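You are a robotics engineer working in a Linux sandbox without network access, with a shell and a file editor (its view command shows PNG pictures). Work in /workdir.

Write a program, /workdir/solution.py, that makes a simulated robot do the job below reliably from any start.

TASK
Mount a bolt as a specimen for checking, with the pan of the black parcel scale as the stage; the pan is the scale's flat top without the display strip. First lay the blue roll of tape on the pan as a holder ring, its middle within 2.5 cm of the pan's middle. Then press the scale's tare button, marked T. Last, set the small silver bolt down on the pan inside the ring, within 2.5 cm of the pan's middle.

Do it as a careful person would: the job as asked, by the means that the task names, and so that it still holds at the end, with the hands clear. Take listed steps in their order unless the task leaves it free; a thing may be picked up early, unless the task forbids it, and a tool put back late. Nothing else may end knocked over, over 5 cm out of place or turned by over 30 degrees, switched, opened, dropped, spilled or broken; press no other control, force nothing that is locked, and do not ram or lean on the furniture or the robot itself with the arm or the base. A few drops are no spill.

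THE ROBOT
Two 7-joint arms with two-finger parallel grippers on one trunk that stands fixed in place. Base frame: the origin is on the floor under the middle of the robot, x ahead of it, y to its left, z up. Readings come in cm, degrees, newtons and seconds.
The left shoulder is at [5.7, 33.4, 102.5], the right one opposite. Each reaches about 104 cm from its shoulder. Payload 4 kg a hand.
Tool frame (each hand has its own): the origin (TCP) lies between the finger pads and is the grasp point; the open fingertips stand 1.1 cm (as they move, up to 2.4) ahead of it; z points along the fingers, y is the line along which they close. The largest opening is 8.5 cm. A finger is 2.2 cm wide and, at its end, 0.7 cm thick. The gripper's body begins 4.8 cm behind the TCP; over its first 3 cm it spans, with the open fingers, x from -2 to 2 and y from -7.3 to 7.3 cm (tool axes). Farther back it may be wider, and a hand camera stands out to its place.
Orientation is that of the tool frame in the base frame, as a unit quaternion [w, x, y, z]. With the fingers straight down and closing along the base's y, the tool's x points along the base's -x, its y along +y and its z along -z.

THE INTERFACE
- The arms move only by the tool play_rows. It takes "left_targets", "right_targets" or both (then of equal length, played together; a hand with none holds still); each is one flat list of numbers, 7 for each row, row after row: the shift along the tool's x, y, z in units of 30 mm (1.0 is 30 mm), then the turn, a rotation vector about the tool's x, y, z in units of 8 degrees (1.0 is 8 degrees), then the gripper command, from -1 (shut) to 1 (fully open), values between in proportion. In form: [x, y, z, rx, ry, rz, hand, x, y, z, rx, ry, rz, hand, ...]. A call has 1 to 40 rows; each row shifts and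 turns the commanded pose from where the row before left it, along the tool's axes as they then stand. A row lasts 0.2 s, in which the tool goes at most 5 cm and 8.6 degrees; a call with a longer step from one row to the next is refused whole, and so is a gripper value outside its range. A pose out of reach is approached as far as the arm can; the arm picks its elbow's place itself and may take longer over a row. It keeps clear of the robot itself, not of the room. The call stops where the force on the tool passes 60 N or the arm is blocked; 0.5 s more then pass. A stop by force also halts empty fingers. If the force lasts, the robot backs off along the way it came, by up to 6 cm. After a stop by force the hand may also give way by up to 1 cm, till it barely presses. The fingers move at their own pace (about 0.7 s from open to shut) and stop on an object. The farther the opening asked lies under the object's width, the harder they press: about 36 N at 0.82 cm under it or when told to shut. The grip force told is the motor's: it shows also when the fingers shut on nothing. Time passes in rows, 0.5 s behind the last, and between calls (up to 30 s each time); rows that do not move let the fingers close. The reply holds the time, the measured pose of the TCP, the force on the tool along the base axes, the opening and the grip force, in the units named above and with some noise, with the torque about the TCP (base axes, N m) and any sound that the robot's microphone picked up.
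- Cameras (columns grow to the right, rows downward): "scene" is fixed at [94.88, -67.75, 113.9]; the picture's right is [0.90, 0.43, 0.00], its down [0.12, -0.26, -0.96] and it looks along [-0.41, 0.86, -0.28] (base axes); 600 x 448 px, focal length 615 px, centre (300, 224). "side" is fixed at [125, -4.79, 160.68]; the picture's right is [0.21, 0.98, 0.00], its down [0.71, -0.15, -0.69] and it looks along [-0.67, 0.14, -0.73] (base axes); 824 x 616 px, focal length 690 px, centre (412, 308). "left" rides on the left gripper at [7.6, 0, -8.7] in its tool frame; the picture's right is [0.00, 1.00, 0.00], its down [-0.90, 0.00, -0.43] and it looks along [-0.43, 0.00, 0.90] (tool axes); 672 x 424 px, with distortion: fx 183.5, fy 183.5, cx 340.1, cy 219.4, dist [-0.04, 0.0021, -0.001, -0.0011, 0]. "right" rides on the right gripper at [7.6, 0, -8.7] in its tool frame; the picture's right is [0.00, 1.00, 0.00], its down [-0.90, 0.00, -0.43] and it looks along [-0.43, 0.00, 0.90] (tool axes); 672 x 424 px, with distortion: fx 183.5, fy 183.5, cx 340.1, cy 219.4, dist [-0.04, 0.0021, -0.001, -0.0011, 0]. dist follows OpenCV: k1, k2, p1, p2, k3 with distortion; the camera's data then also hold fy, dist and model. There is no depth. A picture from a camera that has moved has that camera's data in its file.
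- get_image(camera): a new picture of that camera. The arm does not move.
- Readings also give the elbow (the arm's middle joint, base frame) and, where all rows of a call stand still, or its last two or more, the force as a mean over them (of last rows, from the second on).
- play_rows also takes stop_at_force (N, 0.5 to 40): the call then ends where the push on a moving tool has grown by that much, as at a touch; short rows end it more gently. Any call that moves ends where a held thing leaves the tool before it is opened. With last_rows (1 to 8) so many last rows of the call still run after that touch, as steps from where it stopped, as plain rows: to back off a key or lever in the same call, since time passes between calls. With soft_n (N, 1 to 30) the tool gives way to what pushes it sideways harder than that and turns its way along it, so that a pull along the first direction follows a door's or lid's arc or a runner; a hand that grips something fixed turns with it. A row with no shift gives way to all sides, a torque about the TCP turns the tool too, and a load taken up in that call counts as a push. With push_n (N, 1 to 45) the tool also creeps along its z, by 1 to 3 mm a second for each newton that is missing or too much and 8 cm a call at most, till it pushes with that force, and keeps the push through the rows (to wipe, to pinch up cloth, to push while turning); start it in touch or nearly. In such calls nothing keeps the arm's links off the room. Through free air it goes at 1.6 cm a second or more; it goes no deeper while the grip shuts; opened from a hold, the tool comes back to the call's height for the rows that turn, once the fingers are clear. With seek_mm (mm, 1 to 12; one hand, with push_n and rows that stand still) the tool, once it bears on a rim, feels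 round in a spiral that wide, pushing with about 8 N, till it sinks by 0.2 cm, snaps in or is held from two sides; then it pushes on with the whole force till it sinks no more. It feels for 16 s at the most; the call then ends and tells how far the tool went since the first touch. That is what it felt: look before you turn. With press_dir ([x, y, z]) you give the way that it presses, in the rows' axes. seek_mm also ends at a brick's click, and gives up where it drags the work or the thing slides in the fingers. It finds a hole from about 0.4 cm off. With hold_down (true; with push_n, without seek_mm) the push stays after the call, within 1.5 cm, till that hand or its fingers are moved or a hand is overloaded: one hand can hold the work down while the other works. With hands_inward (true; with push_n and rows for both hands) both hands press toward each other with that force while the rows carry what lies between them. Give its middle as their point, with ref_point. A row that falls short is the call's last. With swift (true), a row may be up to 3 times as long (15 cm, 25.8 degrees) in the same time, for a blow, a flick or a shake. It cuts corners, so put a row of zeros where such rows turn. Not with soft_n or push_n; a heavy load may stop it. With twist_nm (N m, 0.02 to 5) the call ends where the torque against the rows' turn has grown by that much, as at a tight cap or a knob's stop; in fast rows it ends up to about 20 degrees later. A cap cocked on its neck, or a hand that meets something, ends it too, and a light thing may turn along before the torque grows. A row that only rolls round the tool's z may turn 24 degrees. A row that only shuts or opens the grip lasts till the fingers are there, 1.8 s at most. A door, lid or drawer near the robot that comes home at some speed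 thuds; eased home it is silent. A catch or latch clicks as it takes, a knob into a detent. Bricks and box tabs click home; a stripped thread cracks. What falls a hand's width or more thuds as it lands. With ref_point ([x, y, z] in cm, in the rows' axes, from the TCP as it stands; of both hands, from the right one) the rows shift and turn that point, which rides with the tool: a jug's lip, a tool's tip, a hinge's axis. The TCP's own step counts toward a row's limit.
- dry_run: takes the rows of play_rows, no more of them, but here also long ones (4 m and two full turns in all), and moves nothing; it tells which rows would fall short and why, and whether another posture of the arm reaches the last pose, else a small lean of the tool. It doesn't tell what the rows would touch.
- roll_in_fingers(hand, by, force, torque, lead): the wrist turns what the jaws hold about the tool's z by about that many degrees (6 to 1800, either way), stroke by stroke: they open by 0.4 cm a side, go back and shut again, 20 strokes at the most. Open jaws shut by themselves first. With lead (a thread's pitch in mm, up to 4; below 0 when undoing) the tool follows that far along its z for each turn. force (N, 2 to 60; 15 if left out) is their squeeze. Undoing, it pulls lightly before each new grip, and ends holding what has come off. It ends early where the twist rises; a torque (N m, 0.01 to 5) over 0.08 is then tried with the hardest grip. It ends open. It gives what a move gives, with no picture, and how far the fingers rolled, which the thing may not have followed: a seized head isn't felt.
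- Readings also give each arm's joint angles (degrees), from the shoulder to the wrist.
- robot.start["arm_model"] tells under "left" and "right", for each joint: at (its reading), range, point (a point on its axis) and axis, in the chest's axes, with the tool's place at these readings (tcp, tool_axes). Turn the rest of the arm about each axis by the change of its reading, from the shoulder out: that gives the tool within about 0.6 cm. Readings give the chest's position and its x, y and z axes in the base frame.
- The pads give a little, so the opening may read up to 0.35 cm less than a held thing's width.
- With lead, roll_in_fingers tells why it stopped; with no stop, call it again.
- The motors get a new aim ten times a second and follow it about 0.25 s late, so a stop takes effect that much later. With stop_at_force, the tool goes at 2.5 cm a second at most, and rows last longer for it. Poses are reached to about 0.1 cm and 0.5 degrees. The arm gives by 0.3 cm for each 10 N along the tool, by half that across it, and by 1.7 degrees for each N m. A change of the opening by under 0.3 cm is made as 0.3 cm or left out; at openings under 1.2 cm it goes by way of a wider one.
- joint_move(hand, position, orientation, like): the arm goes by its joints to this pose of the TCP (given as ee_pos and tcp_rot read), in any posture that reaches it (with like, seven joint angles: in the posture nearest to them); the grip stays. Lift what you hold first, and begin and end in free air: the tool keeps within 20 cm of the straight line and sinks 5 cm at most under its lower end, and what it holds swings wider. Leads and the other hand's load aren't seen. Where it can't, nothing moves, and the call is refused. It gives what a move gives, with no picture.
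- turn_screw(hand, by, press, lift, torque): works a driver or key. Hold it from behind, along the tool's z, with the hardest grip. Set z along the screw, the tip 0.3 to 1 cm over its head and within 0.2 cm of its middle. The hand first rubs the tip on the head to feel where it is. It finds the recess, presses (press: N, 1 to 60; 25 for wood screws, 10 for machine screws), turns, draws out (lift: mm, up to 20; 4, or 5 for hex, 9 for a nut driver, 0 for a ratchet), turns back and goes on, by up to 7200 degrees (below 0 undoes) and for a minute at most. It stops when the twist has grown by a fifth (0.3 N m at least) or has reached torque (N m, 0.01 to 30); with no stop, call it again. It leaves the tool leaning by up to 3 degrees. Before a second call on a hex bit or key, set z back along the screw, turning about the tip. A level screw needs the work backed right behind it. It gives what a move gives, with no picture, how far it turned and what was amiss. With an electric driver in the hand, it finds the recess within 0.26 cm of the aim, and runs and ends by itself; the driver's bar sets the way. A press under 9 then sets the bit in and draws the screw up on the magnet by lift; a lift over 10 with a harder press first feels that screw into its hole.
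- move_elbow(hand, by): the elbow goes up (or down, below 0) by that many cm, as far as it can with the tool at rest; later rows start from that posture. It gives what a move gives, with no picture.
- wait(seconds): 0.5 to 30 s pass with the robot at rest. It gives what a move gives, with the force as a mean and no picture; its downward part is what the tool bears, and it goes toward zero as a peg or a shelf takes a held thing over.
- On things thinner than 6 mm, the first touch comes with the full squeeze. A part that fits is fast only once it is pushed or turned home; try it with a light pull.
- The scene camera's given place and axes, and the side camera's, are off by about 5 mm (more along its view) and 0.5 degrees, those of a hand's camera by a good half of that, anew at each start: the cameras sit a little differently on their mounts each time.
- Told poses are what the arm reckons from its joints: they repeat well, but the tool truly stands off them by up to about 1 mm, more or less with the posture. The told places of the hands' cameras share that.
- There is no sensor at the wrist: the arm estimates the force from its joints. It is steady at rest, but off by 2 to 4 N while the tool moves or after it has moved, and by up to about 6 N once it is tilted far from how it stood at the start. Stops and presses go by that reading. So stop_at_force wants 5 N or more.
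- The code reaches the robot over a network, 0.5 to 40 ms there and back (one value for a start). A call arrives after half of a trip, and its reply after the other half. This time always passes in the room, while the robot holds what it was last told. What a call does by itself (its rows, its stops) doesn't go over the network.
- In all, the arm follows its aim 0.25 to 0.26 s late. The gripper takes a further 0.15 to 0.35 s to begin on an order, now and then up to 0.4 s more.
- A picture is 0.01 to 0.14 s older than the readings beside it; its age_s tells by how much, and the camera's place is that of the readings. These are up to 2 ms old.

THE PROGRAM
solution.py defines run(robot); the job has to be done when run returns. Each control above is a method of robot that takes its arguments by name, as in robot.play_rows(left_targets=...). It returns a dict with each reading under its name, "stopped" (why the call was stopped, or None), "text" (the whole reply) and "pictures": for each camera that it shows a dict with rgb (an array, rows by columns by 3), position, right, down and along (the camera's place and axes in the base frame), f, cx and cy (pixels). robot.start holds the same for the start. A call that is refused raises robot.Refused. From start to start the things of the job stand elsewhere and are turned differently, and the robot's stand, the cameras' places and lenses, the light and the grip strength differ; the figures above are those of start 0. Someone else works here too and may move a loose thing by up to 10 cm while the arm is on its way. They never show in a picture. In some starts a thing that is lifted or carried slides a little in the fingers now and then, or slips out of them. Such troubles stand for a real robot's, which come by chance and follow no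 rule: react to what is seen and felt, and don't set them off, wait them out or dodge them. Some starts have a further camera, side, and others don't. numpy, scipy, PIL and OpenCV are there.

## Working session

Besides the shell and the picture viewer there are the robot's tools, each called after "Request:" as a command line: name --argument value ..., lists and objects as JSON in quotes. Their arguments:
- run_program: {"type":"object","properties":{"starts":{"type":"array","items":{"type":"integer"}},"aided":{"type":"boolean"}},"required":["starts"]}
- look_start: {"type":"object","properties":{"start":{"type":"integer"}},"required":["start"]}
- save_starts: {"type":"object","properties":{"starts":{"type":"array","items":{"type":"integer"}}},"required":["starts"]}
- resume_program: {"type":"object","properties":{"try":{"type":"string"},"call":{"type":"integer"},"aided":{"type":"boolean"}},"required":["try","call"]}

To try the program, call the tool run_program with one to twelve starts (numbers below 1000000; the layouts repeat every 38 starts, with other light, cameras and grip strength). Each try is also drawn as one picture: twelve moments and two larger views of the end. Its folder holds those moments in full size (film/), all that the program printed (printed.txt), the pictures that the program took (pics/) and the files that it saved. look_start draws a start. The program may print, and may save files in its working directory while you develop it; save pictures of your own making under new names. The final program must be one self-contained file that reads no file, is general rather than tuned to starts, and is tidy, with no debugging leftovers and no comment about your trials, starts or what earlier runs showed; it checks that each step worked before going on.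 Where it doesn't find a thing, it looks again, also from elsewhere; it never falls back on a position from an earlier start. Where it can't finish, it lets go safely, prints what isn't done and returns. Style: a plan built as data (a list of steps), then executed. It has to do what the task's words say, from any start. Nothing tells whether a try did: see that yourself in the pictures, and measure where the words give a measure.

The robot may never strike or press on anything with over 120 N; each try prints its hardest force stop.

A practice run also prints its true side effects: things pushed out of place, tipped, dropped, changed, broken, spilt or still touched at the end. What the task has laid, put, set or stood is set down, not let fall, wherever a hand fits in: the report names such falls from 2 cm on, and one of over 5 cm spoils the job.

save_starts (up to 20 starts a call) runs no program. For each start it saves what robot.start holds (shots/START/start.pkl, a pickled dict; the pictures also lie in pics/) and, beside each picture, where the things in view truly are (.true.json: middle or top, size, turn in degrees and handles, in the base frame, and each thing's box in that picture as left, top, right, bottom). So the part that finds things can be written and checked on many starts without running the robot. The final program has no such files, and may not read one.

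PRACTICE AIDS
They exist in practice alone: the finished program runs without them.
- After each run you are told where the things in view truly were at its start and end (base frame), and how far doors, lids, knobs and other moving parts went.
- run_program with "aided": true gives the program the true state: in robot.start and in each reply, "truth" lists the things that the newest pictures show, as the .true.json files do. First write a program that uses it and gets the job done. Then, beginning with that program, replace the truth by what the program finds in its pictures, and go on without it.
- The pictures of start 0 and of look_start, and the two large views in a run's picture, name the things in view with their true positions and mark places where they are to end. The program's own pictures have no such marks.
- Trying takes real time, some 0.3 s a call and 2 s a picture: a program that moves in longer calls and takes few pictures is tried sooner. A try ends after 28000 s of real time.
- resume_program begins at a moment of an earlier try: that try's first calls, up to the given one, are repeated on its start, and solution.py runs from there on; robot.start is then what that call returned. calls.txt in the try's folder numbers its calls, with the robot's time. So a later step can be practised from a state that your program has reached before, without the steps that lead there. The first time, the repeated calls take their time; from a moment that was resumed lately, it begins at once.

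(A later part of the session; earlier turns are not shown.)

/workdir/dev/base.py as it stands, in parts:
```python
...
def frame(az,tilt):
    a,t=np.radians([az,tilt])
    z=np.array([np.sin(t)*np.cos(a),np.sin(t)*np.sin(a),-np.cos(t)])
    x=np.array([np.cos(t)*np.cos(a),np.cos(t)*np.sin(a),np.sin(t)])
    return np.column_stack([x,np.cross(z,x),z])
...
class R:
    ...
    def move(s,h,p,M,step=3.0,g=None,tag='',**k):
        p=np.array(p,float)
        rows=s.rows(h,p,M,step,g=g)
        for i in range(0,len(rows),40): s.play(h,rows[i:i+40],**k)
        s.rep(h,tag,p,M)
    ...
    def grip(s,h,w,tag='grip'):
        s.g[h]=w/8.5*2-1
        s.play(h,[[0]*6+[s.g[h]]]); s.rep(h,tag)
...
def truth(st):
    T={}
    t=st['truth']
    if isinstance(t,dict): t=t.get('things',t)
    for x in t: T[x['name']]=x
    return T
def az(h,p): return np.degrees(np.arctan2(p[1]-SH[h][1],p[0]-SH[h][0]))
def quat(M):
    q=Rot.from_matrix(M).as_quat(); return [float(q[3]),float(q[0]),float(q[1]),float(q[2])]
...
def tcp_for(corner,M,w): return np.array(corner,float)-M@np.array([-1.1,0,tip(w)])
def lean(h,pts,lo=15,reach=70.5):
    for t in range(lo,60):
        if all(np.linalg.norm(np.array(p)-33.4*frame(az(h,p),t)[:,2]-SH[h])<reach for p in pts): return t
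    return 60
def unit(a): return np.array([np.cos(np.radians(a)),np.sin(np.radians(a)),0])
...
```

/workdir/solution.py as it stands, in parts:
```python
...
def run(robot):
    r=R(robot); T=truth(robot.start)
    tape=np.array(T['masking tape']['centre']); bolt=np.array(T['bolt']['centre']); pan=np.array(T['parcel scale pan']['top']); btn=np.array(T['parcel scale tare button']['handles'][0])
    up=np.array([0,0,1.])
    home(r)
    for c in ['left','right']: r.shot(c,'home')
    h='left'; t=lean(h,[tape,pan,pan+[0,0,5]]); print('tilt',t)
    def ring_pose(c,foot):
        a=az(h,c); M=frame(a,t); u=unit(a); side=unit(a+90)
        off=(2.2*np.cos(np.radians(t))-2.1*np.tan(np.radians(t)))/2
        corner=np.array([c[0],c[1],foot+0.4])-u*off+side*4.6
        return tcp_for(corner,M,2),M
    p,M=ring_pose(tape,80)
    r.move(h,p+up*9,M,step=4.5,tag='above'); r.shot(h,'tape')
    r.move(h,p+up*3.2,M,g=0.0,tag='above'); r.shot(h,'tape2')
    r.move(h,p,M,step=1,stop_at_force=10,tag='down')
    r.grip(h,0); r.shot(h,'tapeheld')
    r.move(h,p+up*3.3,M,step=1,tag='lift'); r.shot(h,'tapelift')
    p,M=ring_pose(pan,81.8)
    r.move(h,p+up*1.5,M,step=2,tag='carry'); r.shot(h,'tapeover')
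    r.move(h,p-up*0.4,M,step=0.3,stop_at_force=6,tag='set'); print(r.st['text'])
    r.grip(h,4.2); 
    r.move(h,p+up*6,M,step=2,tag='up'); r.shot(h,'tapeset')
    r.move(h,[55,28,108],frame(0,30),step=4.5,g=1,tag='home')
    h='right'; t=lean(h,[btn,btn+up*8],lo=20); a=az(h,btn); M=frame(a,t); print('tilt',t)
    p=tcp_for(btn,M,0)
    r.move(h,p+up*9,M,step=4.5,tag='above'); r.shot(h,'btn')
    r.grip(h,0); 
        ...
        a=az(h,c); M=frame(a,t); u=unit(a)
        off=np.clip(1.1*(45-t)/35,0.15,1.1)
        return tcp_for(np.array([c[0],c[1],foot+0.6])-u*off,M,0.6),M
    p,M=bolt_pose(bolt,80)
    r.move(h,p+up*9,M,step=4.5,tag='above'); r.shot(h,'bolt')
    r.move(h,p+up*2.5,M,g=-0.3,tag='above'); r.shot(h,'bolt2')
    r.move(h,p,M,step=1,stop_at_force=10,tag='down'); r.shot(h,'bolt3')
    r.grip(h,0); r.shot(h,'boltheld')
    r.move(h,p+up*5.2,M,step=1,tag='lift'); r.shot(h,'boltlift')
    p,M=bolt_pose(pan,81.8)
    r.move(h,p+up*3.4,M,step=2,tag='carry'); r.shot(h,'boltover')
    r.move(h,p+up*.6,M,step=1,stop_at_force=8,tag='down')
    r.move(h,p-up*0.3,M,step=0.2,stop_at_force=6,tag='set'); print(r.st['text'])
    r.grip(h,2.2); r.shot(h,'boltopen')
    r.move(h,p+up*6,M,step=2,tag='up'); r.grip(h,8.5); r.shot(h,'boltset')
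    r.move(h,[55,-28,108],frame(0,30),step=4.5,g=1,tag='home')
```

View /workdir/v/s1.png

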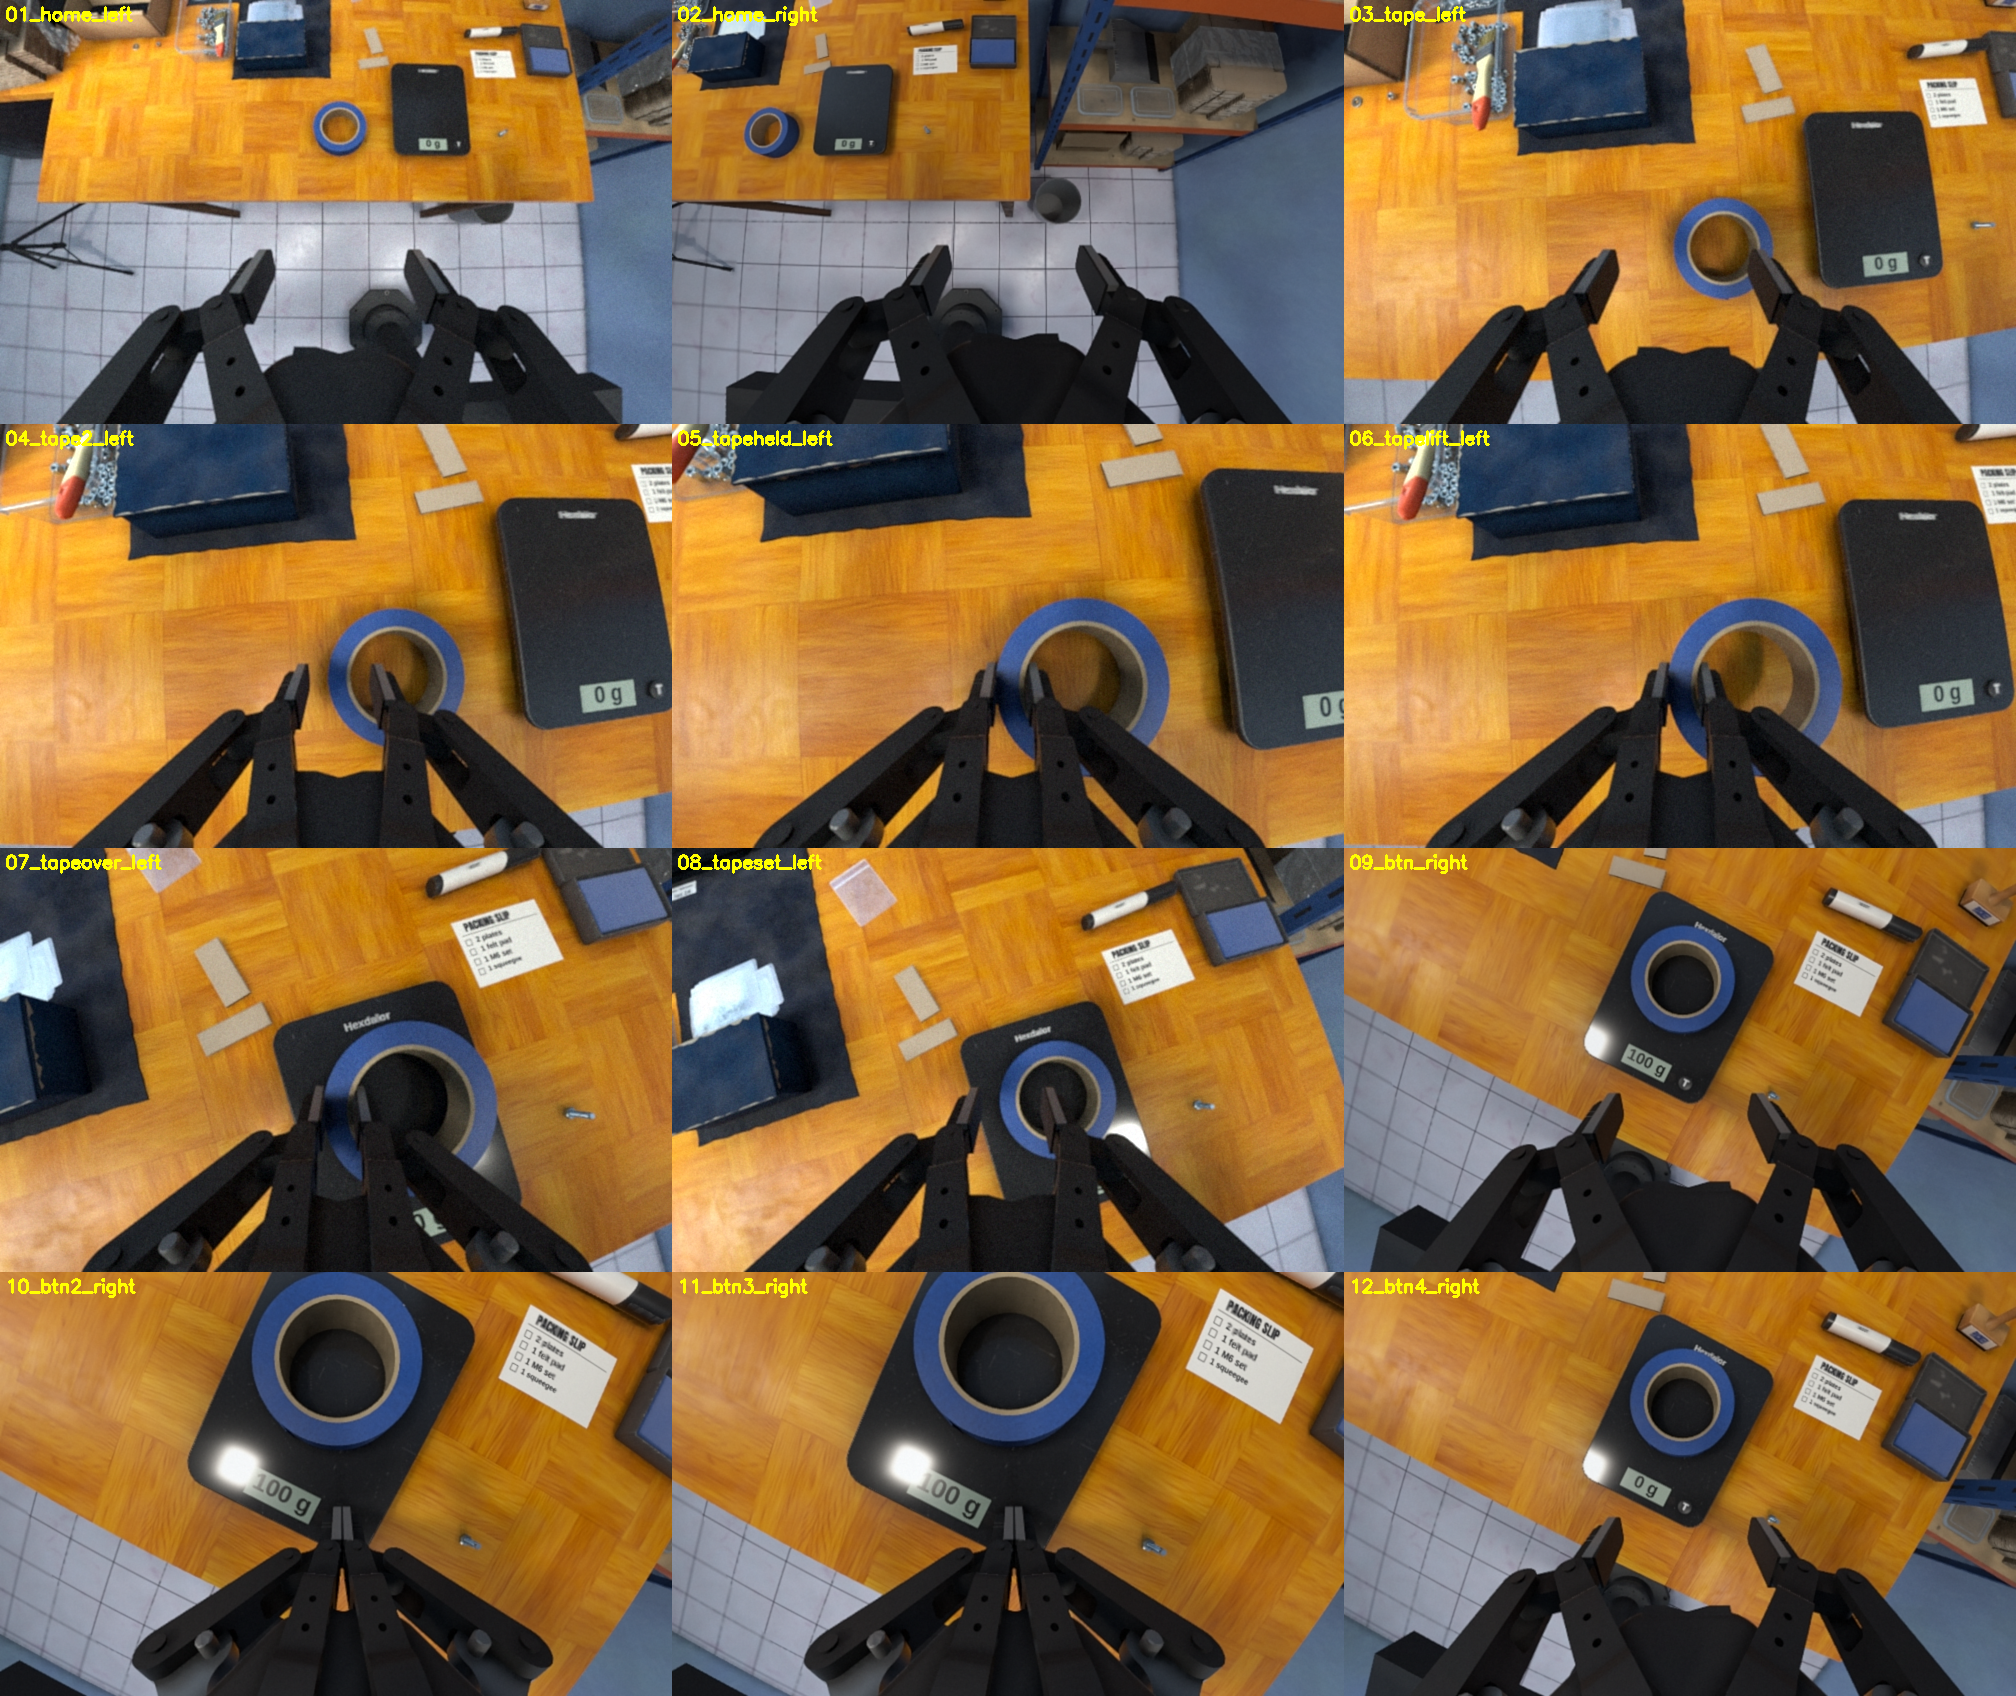

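View /workdir/v/s2.png

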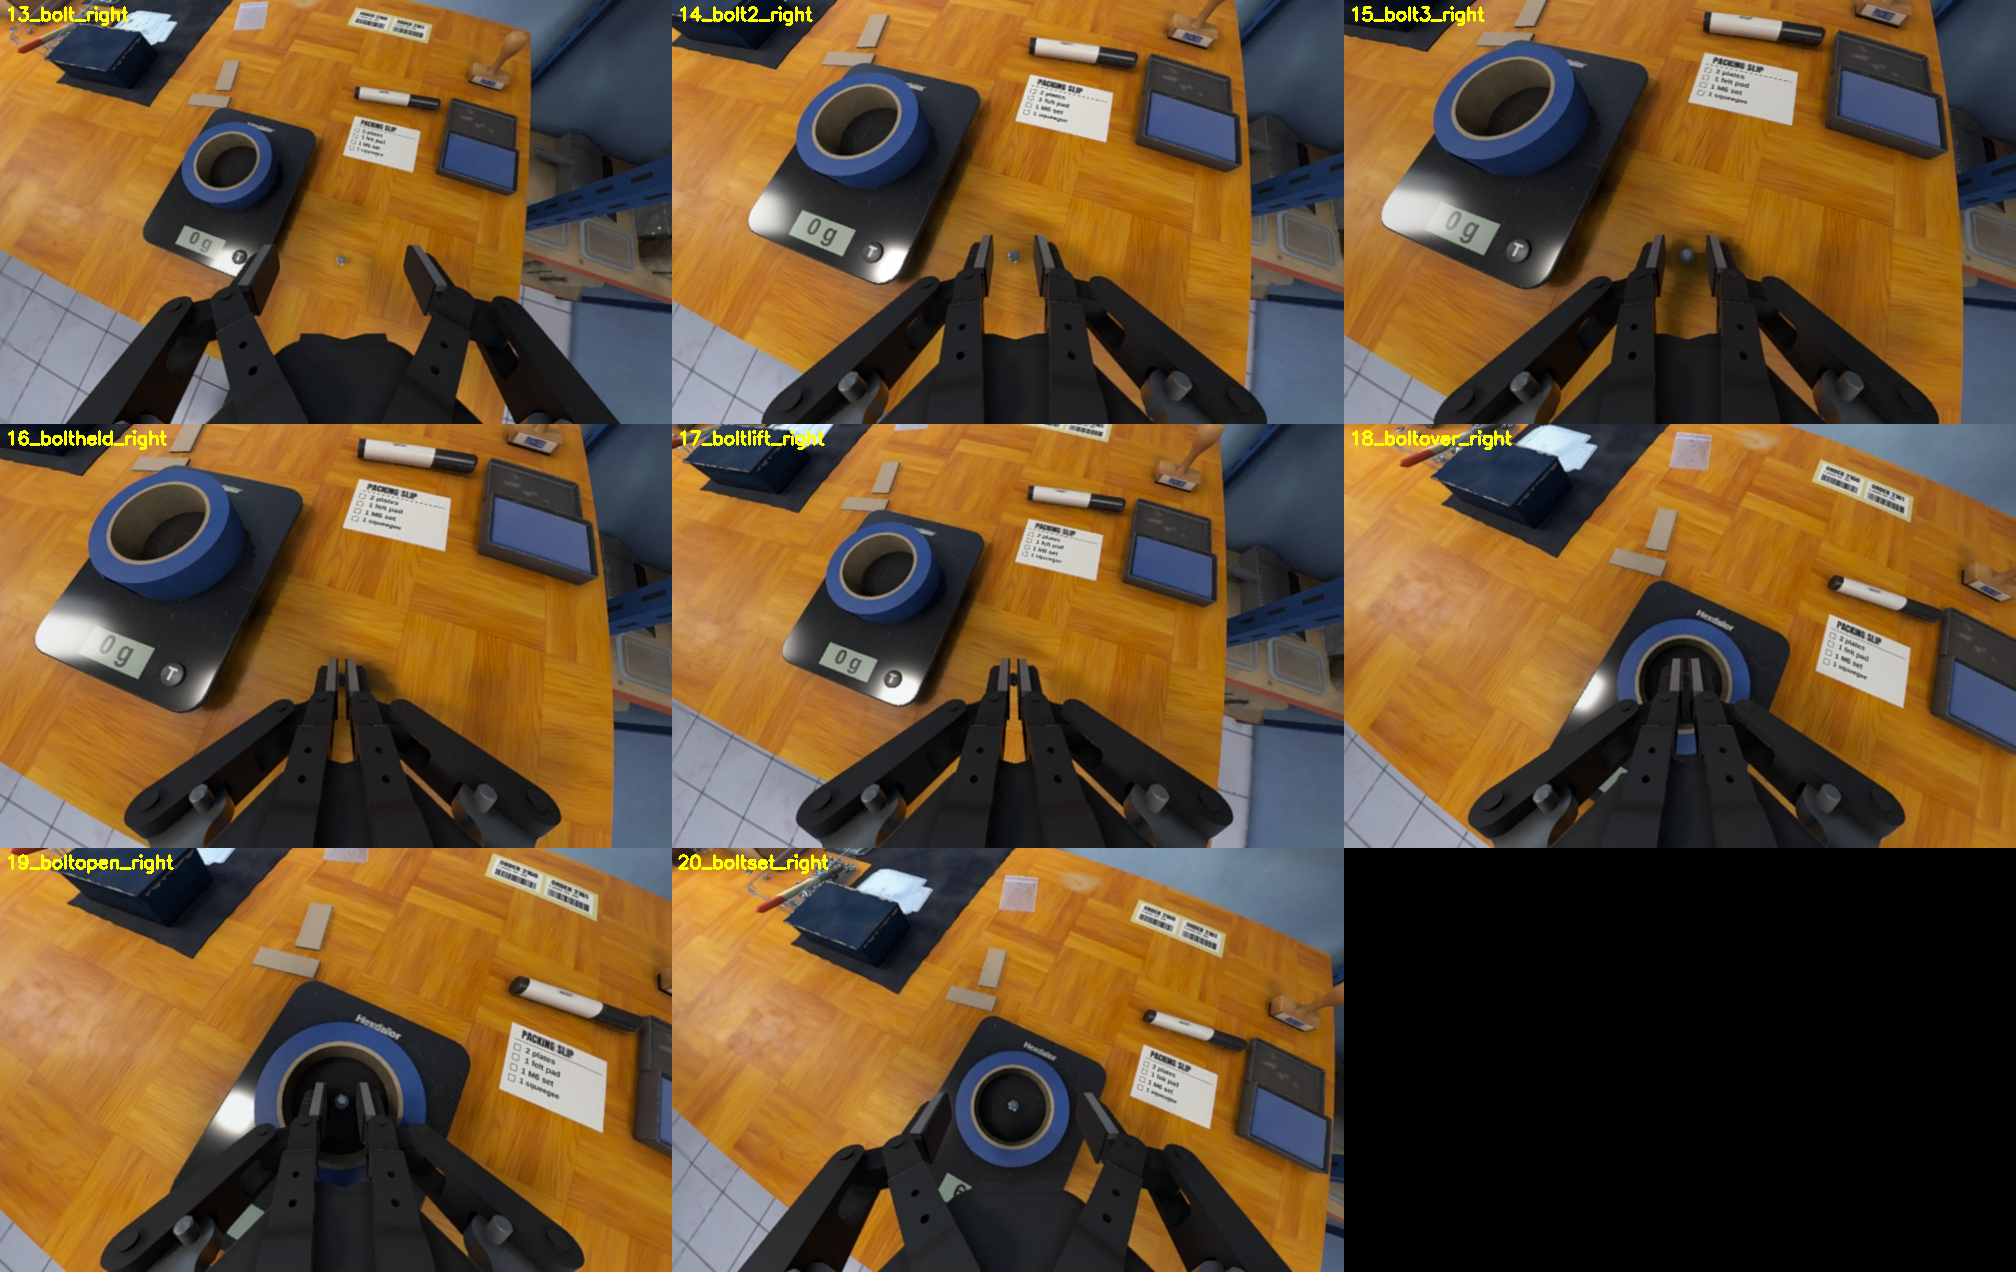

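```bash
cd /workdir; cat > dev/e3.py <<'E'
class RR(R):
    def rep(s,h,tag,p=None,M=None):
        R.rep(s,h,tag,p,M)
        for l in s.st['text'].split('\n'):
            if not l.startswith(('left_','right_','chest','time_s')) and 'joints allow' not in l: print('   TXT',l)
    def shot(s,cam,tag):
        r=R.shot(s,cam,tag); T=truth(r); s.T.update(T)
        print('   TRUE',tag,[(n[:12],T[n].get('centre'),T[n].get('tilt'),T[n].get('yaw')) for n in ('masking tape','bolt','parcel scale') if n in T])
        return r
def run(robot):
    r=RR(robot); r.T=truth(robot.start)
    def get():
        T=r.T
        return np.array(T['masking tape']['centre']),np.array(T['bolt']['centre']),np.array(T['parcel scale pan']['top']),np.array(T['parcel scale tare button']['handles'][0])
    tape,bolt,pan,btn=get()
    up=np.array([0,0,1.])
    for h,y in (('left',26),('right',-26)):
        r.st=r.r.joint_move(hand=h,position=[50,y,108],orientation=quat(frame(0,30)),like=[0,10,0,100,0,40,0]); r.rep(h,'home')
    for c in ['left','right','scene','side']: r.shot(c,'home')
    def view(h,c,back,height,t,tag):
        a=az(h,c); M=frame(a,t)
        cam=np.array([c[0],c[1],80+height])-unit(a)*back
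        r.move(h,cam-M@np.array([7.6,0,-8.7]),M,step=4.5,tag=tag); r.shot(h,tag)
    h='left'; t=lean(h,[tape,pan,pan+[0,0,5]]); print('tilt',t)
    view(h,tape,7,22,t,'tapeview')
    tape,bolt,pan,btn=get()
    def ring_pose(c,foot):
        a=az(h,c); M=frame(a,t); u=unit(a); side=unit(a+90)
        off=(2.2*np.cos(np.radians(t))-2.1*np.tan(np.radians(t)))/2
        corner=np.array([c[0],c[1],foot+0.4])-u*off+side*4.6
        return tcp_for(corner,M,2),M
    for k in range(3):
        p,M=ring_pose(tape,80)
        r.move(h,p+up*3.2,M,g=0.0,tag='above'); r.shot(h,'tape2')
        old=tape; tape,bolt,pan,btn=get()
        if np.linalg.norm(old-tape)<0.3: break
    r.move(h,p,M,step=1,stop_at_force=10,tag='down')
    r.grip(h,0)
    r.move(h,p+up*3.3,M,step=1,tag='lift'); r.shot(h,'tapelift')
    p,M=ring_pose(pan,81.8)
    r.move(h,p+up*1.5,M,step=2,tag='carry'); r.shot(h,'tapeover')
    r.move(h,p-up*0.4,M,step=0.3,stop_at_force=6,tag='set')
    r.grip(h,4.2); 
    r.move(h,p+up*5,M,step=2,tag='up'); r.g[h]=1
    view(h,pan,12,22,t,'tapeset')
    r.move(h,[50,26,108],frame(0,30),step=4.5,g=1,tag='home')
    tape,bolt,pan,btn=get()
    h='right'; t=lean(h,[btn,btn+up*8],lo=20); a=az(h,btn); M=frame(a,t); print('tilt',t)
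    view(h,btn,3,21,t,'btn')
    tape,bolt,pan,btn=get()
    p=tcp_for(btn,M,0)
    r.move(h,p+up*1,M,g=-1,tag='above')
    r.move(h,p-up*1,M,step=0.2,stop_at_force=8,tag='press')
    r.move(h,p+up*2,M,tag='above'); r.g[h]=1
    view(h,btn,3,21,t,'btn4')
    t=lean(h,[bolt,pan,pan+up*5]); print('tilt',t)
    def bolt_pose(c,foot):
        a=az(h,c); M=frame(a,t); u=unit(a)
        off=np.clip(1.1*(45-t)/35,0.15,1.1)
        return tcp_for(np.array([c[0],c[1],foot+0.6])-u*off,M,0.6),M
    view(h,bolt,10,18,t,'bolt')
    tape,bolt,pan,btn=get()
    for k in range(3):
        p,M=bolt_pose(bolt,80)
        r.move(h,p+up*2.5,M,g=-0.3,tag='above'); r.shot(h,'bolt2')
        old=bolt; tape,bolt,pan,btn=get()
        if np.linalg.norm(old-bolt)<0.3: break
    r.move(h,p,M,step=1,stop_at_force=10,tag='down')
    r.grip(h,0)
    r.move(h,p+up*5.2,M,step=1,tag='lift'); r.shot(h,'boltlift')
    p,M=bolt_pose(pan,81.8)
    r.move(h,p+up*3.4,M,step=2,tag='carry'); r.shot(h,'boltover')
    r.move(h,p+up*.6,M,step=1,stop_at_force=8,tag='down')
    r.move(h,p-up*0.3,M,step=0.2,stop_at_force=6,tag='set')
    r.grip(h,2.2)
    r.move(h,p+up*5,M,step=2,tag='up'); r.g[h]=1
    view(h,pan,9,22,t,'boltset')
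    r.move(h,[50,-26,108],frame(0,30),step=4.5,g=1,tag='home')
E
cat dev/base.py dev/e3.py > solution.py
```

```text
(no output)
```

Request:
run_program --starts '[0,1,2,7,11,15,17,21,27,28,33,37]' --aided true

```text
start 0: the program ran to its end; ended at 65 s after 46 calls; force stops 0; side effects: none; picture: runs/005_start0/film.png
truly, at the start (base frame, cm): masking tape middle [75.0, 18.0, 81.2], turned -90.0 degrees; parcel scale pan top [81.8, -2.0, 81.8], turned -90.0 degrees; parcel scale tare button middle [71.4, -7.5, 81.9], slid to -0.0 (shut 0.0, open 0.2); bolt middle [75.0, -19.0, 81.0], turned -90.0 degrees; parcel scale middle [80.0, -2.0, 80.9], turned -90.0 degrees
truly, at the end (base frame, cm): masking tape middle [81.8, -1.9, 83.0], turned -101.0 degrees; parcel scale pan top [81.8, -2.0, 81.8], turned -90.0 degrees; parcel scale tare button middle [71.4, -7.5, 81.9], slid to -0.0 (shut 0.0, open 0.2); bolt middle [81.8, -1.9, 82.8], turned -81.0 degrees
truly, parts that move: parcel scale tare button slides from 0 (shut) to 2 (open) mm: -0 at the start, -0 to 1.2 on the way, -0 at the end; navy box lid turns from 0 (shut) to 150 (open) degrees: -0 at the start, -0 to -0 on the way, -0 at the end
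.89, 130.2] stop None pics []
   TRUE bolt2 [('masking tape', [81.8, -1.9, 83.0], 0, -101.0), ('bolt', [75.0, -19.0, 81.0], 0, -90.0), ('parcel scale', [80.0, -2.0, 80.9], 0, -90.0)]
down right t 50.5 p [ 74.38 -19.14  83.33] err [ 0.02 -0.01  0.03] 0.31 F [1.0, -0.2, 3.6] w 3.0 0.0 J [1.0, 50.9, -19.4, 76.2, 27.0, 32.8, -18.7] el [38.5, -33.0, 129.19] stop None pics []
grip right t 51.7 p [ 74.38 -19.14  83.34]  F [1.0, -0.3, 3.4] w 0.55 33.4 J [1.0, 50.9, -19.4, 76.2, 27.0, 32.8, -18.7] el [38.5, -33.0, 129.19] stop None pics []
lift right t 53.4 p [ 74.28 -19.22  88.49] err [-0.08 -0.09 -0.01] 0.14 F [0.4, -0.9, -0.1] w 0.55 33.5 J [0.0, 47.1, -21.5, 73.9, 25.0, 38.9, -16.4] el [36.71, -33.59, 131.3] stop None pics []
   TRUE boltlift [('masking tape', [81.8, -1.9, 83.0], 0, -101.0), ('bolt', [74.9, -19.1, 86.1], 0, -91.0), ('parcel scale', [80.0, -2.0, 80.9], 0, -90.0)]
carry right t 55.9 p [81.15 -2.26 88.38] err [-0.04 -0.01 -0.12] 0.19 F [1.5, -0.3, 1.5] w 0.55 33.3 J [16.4, 64.8, -22.7, 35.2, 24.1, 58.5, -8.3] el [42.61, -22.89, 120.59] stop None pics []
   TRUE boltover [('masking tape', [81.8, -1.9, 83.0], 0, -101.0), ('bolt', [81.8, -2.0, 86.0], 0, -80.0), ('parcel scale', [80.0, -2.0, 80.9], 0, -90.0)]
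down right t 57.5 p [81.26 -2.3  85.75] err [ 0.07 -0.05  0.05] 0.29 F [0.9, 0.2, 2.2] w 0.55 34.1 J [16.2, 66.1, -22.2, 37.3, 24.3, 55.1, -8.9] el [43.03, -22.92, 119.78] stop None pics []
set right t 59.1 p [81.23 -2.18 85.14] err [0.04 0.07 0.34] 0.36 F [0.2, -1.1, 4.5] w 0.55 33.8 J [16.0, 66.3, -22.2, 38.2, 24.3, 53.9, -8.6] el [43.09, -22.98, 119.61] stop None pics []
grip right t 60.2 p [81.18 -2.21 84.88]  F [2.3, -0.2, 0.9] w 2.21 0.0 J [16.1, 66.7, -22.2, 37.4, 24.2, 54.7, -8.4] el [43.21, -22.79, 119.3] stop None pics []
up right t 61.3 p [81.14 -2.18 90.01] err [-0.05  0.07 -0.09] 0.34 F [-0.4, -1.2, 0.6] w 2.21 0.0 J [16.7, 64.4, -22.6, 33.0, 23.1, 60.9, -6.9] el [42.42, -22.71, 120.91] stop None pics []
boltset right t 63.0 p [70.27 -6.69 91.03] err [-0.06  0.04  0.07] 0.29 F [-0.1, 0.0, 2.6] w 8.52 0.1 J [10.5, 45.3, -22.8, 72.8, 25.3, 42.0, -17.0] el [35.29, -28.2, 132.29] stop None pics []
   TRUE boltset [('masking tape', [81.8, -1.9, 83.0], 0, -101.0), ('bolt', [81.8, -1.9, 82.8], 0, -81.0), ('parcel scale', [80.0, -2.0, 80.9], 0, -90.0)]
home right t 65.3 p [ 49.98 -26.06 108.  ] err [-0.02 -0.06  0.  ] 0.26 F [1.2, -0.3, 0.5] w 8.52 0.0 J [-5.9, -0.3, -19.2, 108.3, 9.7, 42.9, -18.9] el [5.51, -33.49, 144.6] stop None pics []

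start 1: the program ran to its end; ended at 67 s after 46 calls; force stops 0; side effects: none; picture: runs/005_start1/film.png
truly, at the start (base frame, cm): masking tape middle [70.0, 28.0, 81.2], turned -90.0 degrees; parcel scale pan top [76.8, 8.0, 81.8], turned -90.0 degrees; parcel scale tare button middle [66.4, 2.5, 81.9], slid to -0.0 (shut 0.0, open 0.2); bolt middle [70.0, -9.0, 81.0], turned -90.0 degrees
truly, at the end (base frame, cm): masking tape middle [74.6, 7.0, 83.0], turned -110.0 degrees; parcel scale pan top [76.8, 8.0, 81.8], turned -90.0 degrees; parcel scale tare button middle [66.4, 2.5, 81.9], slid to -0.0 (shut 0.0, open 0.2); bolt middle [77.0, 7.8, 82.8], turned -84.0 degrees; parcel scale middle [75.0, 8.0, 80.9], turned -90.0 degrees
truly, parts that move: parcel scale tare button slides from 0 (shut) to 2 (open) mm: -0 at the start, -0 to 0.9 on the way, -0 at the end; navy box lid turns from 0 (shut) to 150 (open) degrees: -0 at the start, -0 to -0 on the way, -0 at the end
1.9, 25.9, 29.1, -19.3] el [36.89, -27.82, 130.6] stop None pics []
grip right t 53.0 p [69.35 -9.3  83.21]  F [-1.6, -0.3, -0.1] w 0.56 40.9 J [10.5, 48.4, -17.5, 81.8, 25.9, 29.1, -19.2] el [36.9, -27.89, 130.48] stop None pics []
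lift right t 54.9 p [69.37 -9.19 88.56] err [-0.02  0.04  0.06] 0.34 F [-0.5, -0.4, 0.9] w 0.56 40.9 J [9.8, 44.3, -19.5, 79.1, 24.1, 35.8, -17.2] el [34.89, -28.59, 132.72] stop None pics []
   TRUE boltlift [('masking tape', [73.9, 7.2, 83.0], 0, -106.0), ('bolt', [70.1, -9.0, 86.4], 1, -90.0), ('parcel scale', [75.0, 8.0, 80.9], 0, -90.0)]
carry right t 57.4 p [76.15  7.69 88.3 ] err [-0.08  0.02 -0.2 ] 0.24 F [-1.9, 0.2, 1.2] w 0.56 40.5 J [24.5, 64.8, -21.6, 35.0, 22.6, 58.6, -7.6] el [40.79, -17.82, 120.61] stop None pics []
   TRUE boltover [('masking tape', [73.9, 7.2, 83.0], 0, -106.0), ('bolt', [76.8, 8.1, 86.1], 0, -81.0), ('parcel scale', [75.0, 8.0, 80.9], 0, -90.0)]
down right t 59.0 p [76.36  7.76 86.33] err [0.13 0.09 0.63] 0.43 F [-2.6, 1.4, 6.3] w 0.56 40.3 J [24.2, 65.5, -21.1, 37.4, 22.8, 55.1, -8.2] el [41.1, -17.89, 120.19] stop None pics []
set right t 60.5 p [76.39  7.74 86.31] err [0.16 0.07 1.51] 0.45 F [-1.0, 0.4, 0.1] w 0.56 40.9 J [24.1, 65.7, -21.2, 37.0, 22.5, 55.4, -7.6] el [41.1, -17.9, 120.01] stop stopped in row 5 (right hand): the force on the tool changed by as much as was asked; the commanded pose now lies on the row's line, as far along as the tool got pics []
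   TXT stopped in row 5 (right hand): the force on the tool changed by as much as was asked; the commanded pose now lies on the row's line, as far along as the tool got
grip right t 61.6 p [76.38  7.75 86.3 ]  F [-1.1, -0.1, 0.3] w 2.2 0.1 J [24.4, 66.1, -21.2, 35.7, 22.5, 56.7, -7.3] el [41.2, -17.7, 119.71] stop None pics []
up right t 62.7 p [76.18  7.6  90.09] err [-0.05 -0.07 -0.01] 0.17 F [-1.5, -0.2, 1.9] w 2.2 0.1 J [24.8, 63.9, -21.1, 33.5, 22.0, 60.7, -7.1] el [40.49, -17.72, 121.22] stop None pics []
boltset right t 64.7 p [66.09  1.94 90.91] err [ 0.01  0.18 -0.05] 0.38 F [-0.6, -1.0, 0.9] w 8.5 0.0 J [19.8, 44.9, -20.0, 73.0, 22.6, 41.2, -15.2] el [34.0, -23.5, 132.39] stop None pics []
   TRUE boltset [('masking tape', [74.6, 7.0, 83.0], 0, -110.0), ('bolt', [77.0, 7.8, 82.8], 0, -84.0), ('parcel scale', [75.0, 8.0, 80.9], 0, -90.0)]
home right t 67.0 p [ 50.11 -26.17 107.92] err [ 0.11 -0.17 -0.08] 0.52 F [0.2, -0.4, 0.8] w 8.5 0.1 J [0.5, -0.3, -11.9, 108.5, 8.3, 42.7, -16.9] el [5.62, -33.6, 144.6] stop None pics []

start 2: the program ran to its end; ended at 68 s after 46 calls; force stops 0; side effects: none; picture: runs/005_start2/film.png
truly, at the start (base frame, cm): masking tape middle [75.0, 18.0, 81.2], turned -90.0 degrees; parcel scale pan top [81.8, -2.0, 81.8], turned -90.0 degrees; parcel scale tare button middle [71.4, -7.5, 81.9], slid to -0.0 (shut 0.0, open 0.2); bolt middle [75.0, -19.0, 81.0], turned -90.0 degrees; parcel scale middle [80.0, -2.0, 80.9], turned -90.0 degrees
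truly, at the end (base frame, cm): masking tape middle [81.8, -1.8, 83.0], turned -103.0 degrees; parcel scale pan top [81.8, -2.0, 81.8], turned -90.0 degrees; parcel scale tare button middle [71.4, -7.5, 81.9], slid to -0.0 (shut 0.0, open 0.2); bolt middle [81.7, -1.9, 82.8], turned -92.0 degrees
truly, parts that move: parcel scale tare button slides from 0 (shut) to 2 (open) mm: -0 at the start, -0 to 1.5 on the way, -0 at the end; navy box lid turns from 0 (shut) to 150 (open) degrees: -0 at the start, -0 to -0 on the way, -0 at the end
, -32.9, 130.2] stop None pics []
   TRUE bolt2 [('masking tape', [81.8, -1.8, 83.0], 0, -103.0), ('bolt', [75.0, -19.0, 81.0], 0, -90.0), ('parcel scale', [80.0, -2.0, 80.9], 0, -90.0)]
down right t 53.3 p [ 74.42 -19.15  83.23] err [ 0.06 -0.02 -0.07] 0.25 F [-0.7, -1.1, 2.2] w 3.0 0.0 J [1.9, 50.9, -17.9, 76.2, 25.7, 32.5, -18.0] el [38.52, -32.5, 129.21] stop None pics []
grip right t 54.6 p [ 74.37 -19.12  83.27]  F [-0.4, -0.2, 2.8] w 0.55 26.9 J [1.9, 50.8, -17.9, 76.3, 25.6, 32.4, -18.1] el [38.52, -32.5, 129.21] stop None pics []
lift right t 56.3 p [ 74.33 -19.2   88.52] err [-0.03 -0.07  0.02] 0.31 F [-0.8, 0.1, -2.2] w 0.55 27.3 J [1.0, 46.7, -19.8, 74.3, 23.8, 38.1, -16.1] el [36.5, -33.0, 131.48] stop None pics []
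   TRUE boltlift [('masking tape', [81.8, -1.8, 83.0], 0, -103.0), ('bolt', [74.9, -19.1, 86.2], 0, -90.0), ('parcel scale', [80.0, -2.0, 80.9], 0, -90.0)]
carry right t 59.0 p [81.18 -2.23 88.44] err [-0.01  0.02 -0.06] 0.44 F [-0.3, 0.2, -0.3] w 0.55 27.3 J [16.6, 64.4, -21.5, 35.8, 22.9, 57.7, -8.1] el [42.4, -22.7, 120.91] stop None pics []
   TRUE boltover [('masking tape', [81.8, -1.8, 83.0], 0, -103.0), ('bolt', [81.7, -1.9, 86.2], 1, -80.0), ('parcel scale', [80.0, -2.0, 80.9], 0, -90.0)]
down right t 60.7 p [81.17 -2.32 85.64] err [-0.02 -0.07 -0.06] 0.40 F [-0.6, 2.0, 2.0] w 0.55 27.3 J [16.3, 66.1, -21.3, 37.1, 22.9, 55.3, -7.7] el [43.0, -22.79, 119.8] stop None pics []
set right t 62.2 p [81.21 -2.19 85.06] err [0.02 0.06 0.26] 0.26 F [0.6, -1.3, 3.1] w 0.55 26.8 J [16.6, 66.3, -20.8, 37.7, 23.0, 54.4, -8.7] el [43.0, -22.61, 119.59] stop None pics []
grip right t 63.3 p [81.19 -2.19 84.95]  F [-0.5, -1.0, 1.6] w 2.2 0.1 J [16.6, 66.4, -20.8, 37.8, 23.0, 54.2, -8.7] el [43.0, -22.61, 119.59] stop None pics []
up right t 64.4 p [81.19 -2.2  89.94] err [-0.    0.05 -0.16] 0.35 F [-0.7, -0.7, 0.6] w 2.2 0.1 J [17.0, 64.4, -21.3, 32.7, 21.9, 61.1, -6.5] el [42.41, -22.49, 120.89] stop None pics []
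boltset right t 66.2 p [70.31 -6.77 91.05] err [-0.02 -0.04  0.09] 0.33 F [0.4, -0.6, 0.8] w 8.47 0.1 J [10.7, 45.2, -22.3, 72.8, 24.8, 41.9, -16.6] el [35.3, -28.1, 132.3] stop None pics []
   TRUE boltset [('masking tape', [81.8, -1.8, 83.0], 0, -103.0), ('bolt', [81.7, -1.9, 82.8], 0, -92.0), ('parcel scale', [80.0, -2.0, 80.9], 0, -90.0)]
home right t 68.3 p [ 50.06 -26.04 108.05] err [ 0.06 -0.04  0.05] 0.42 F [-0.2, 1.2, 0.6] w 8.47 0.2 J [-6.3, -0.1, -19.1, 108.0, 8.7, 43.1, -17.5] el [5.59, -33.5, 144.6] stop None pics []

start 7: the program ran to its end; ended at 67 s after 48 calls; force stops 0; side effects: none; picture: runs/005_start7/film.png
truly, at the start (base frame, cm): masking tape middle [60.0, 18.0, 81.2], turned -90.0 degrees; parcel scale pan top [66.8, -2.0, 81.8], turned -90.0 degrees; parcel scale tare button middle [56.4, -7.5, 81.9], slid to -0.0 (shut 0.0, open 0.2); bolt middle [60.0, -19.0, 81.0], turned -90.0 degrees; parcel scale middle [65.0, -2.0, 80.9], turned -90.0 degrees; packing slip middle [78.5, -19.5, 80.0], turned -87.0 degrees; ink pad middle [83.0, -33.5, 80.8], turned -90.0 degrees; marker pen middle [86.5, -19.5, 80.9], turned -82.0 degrees
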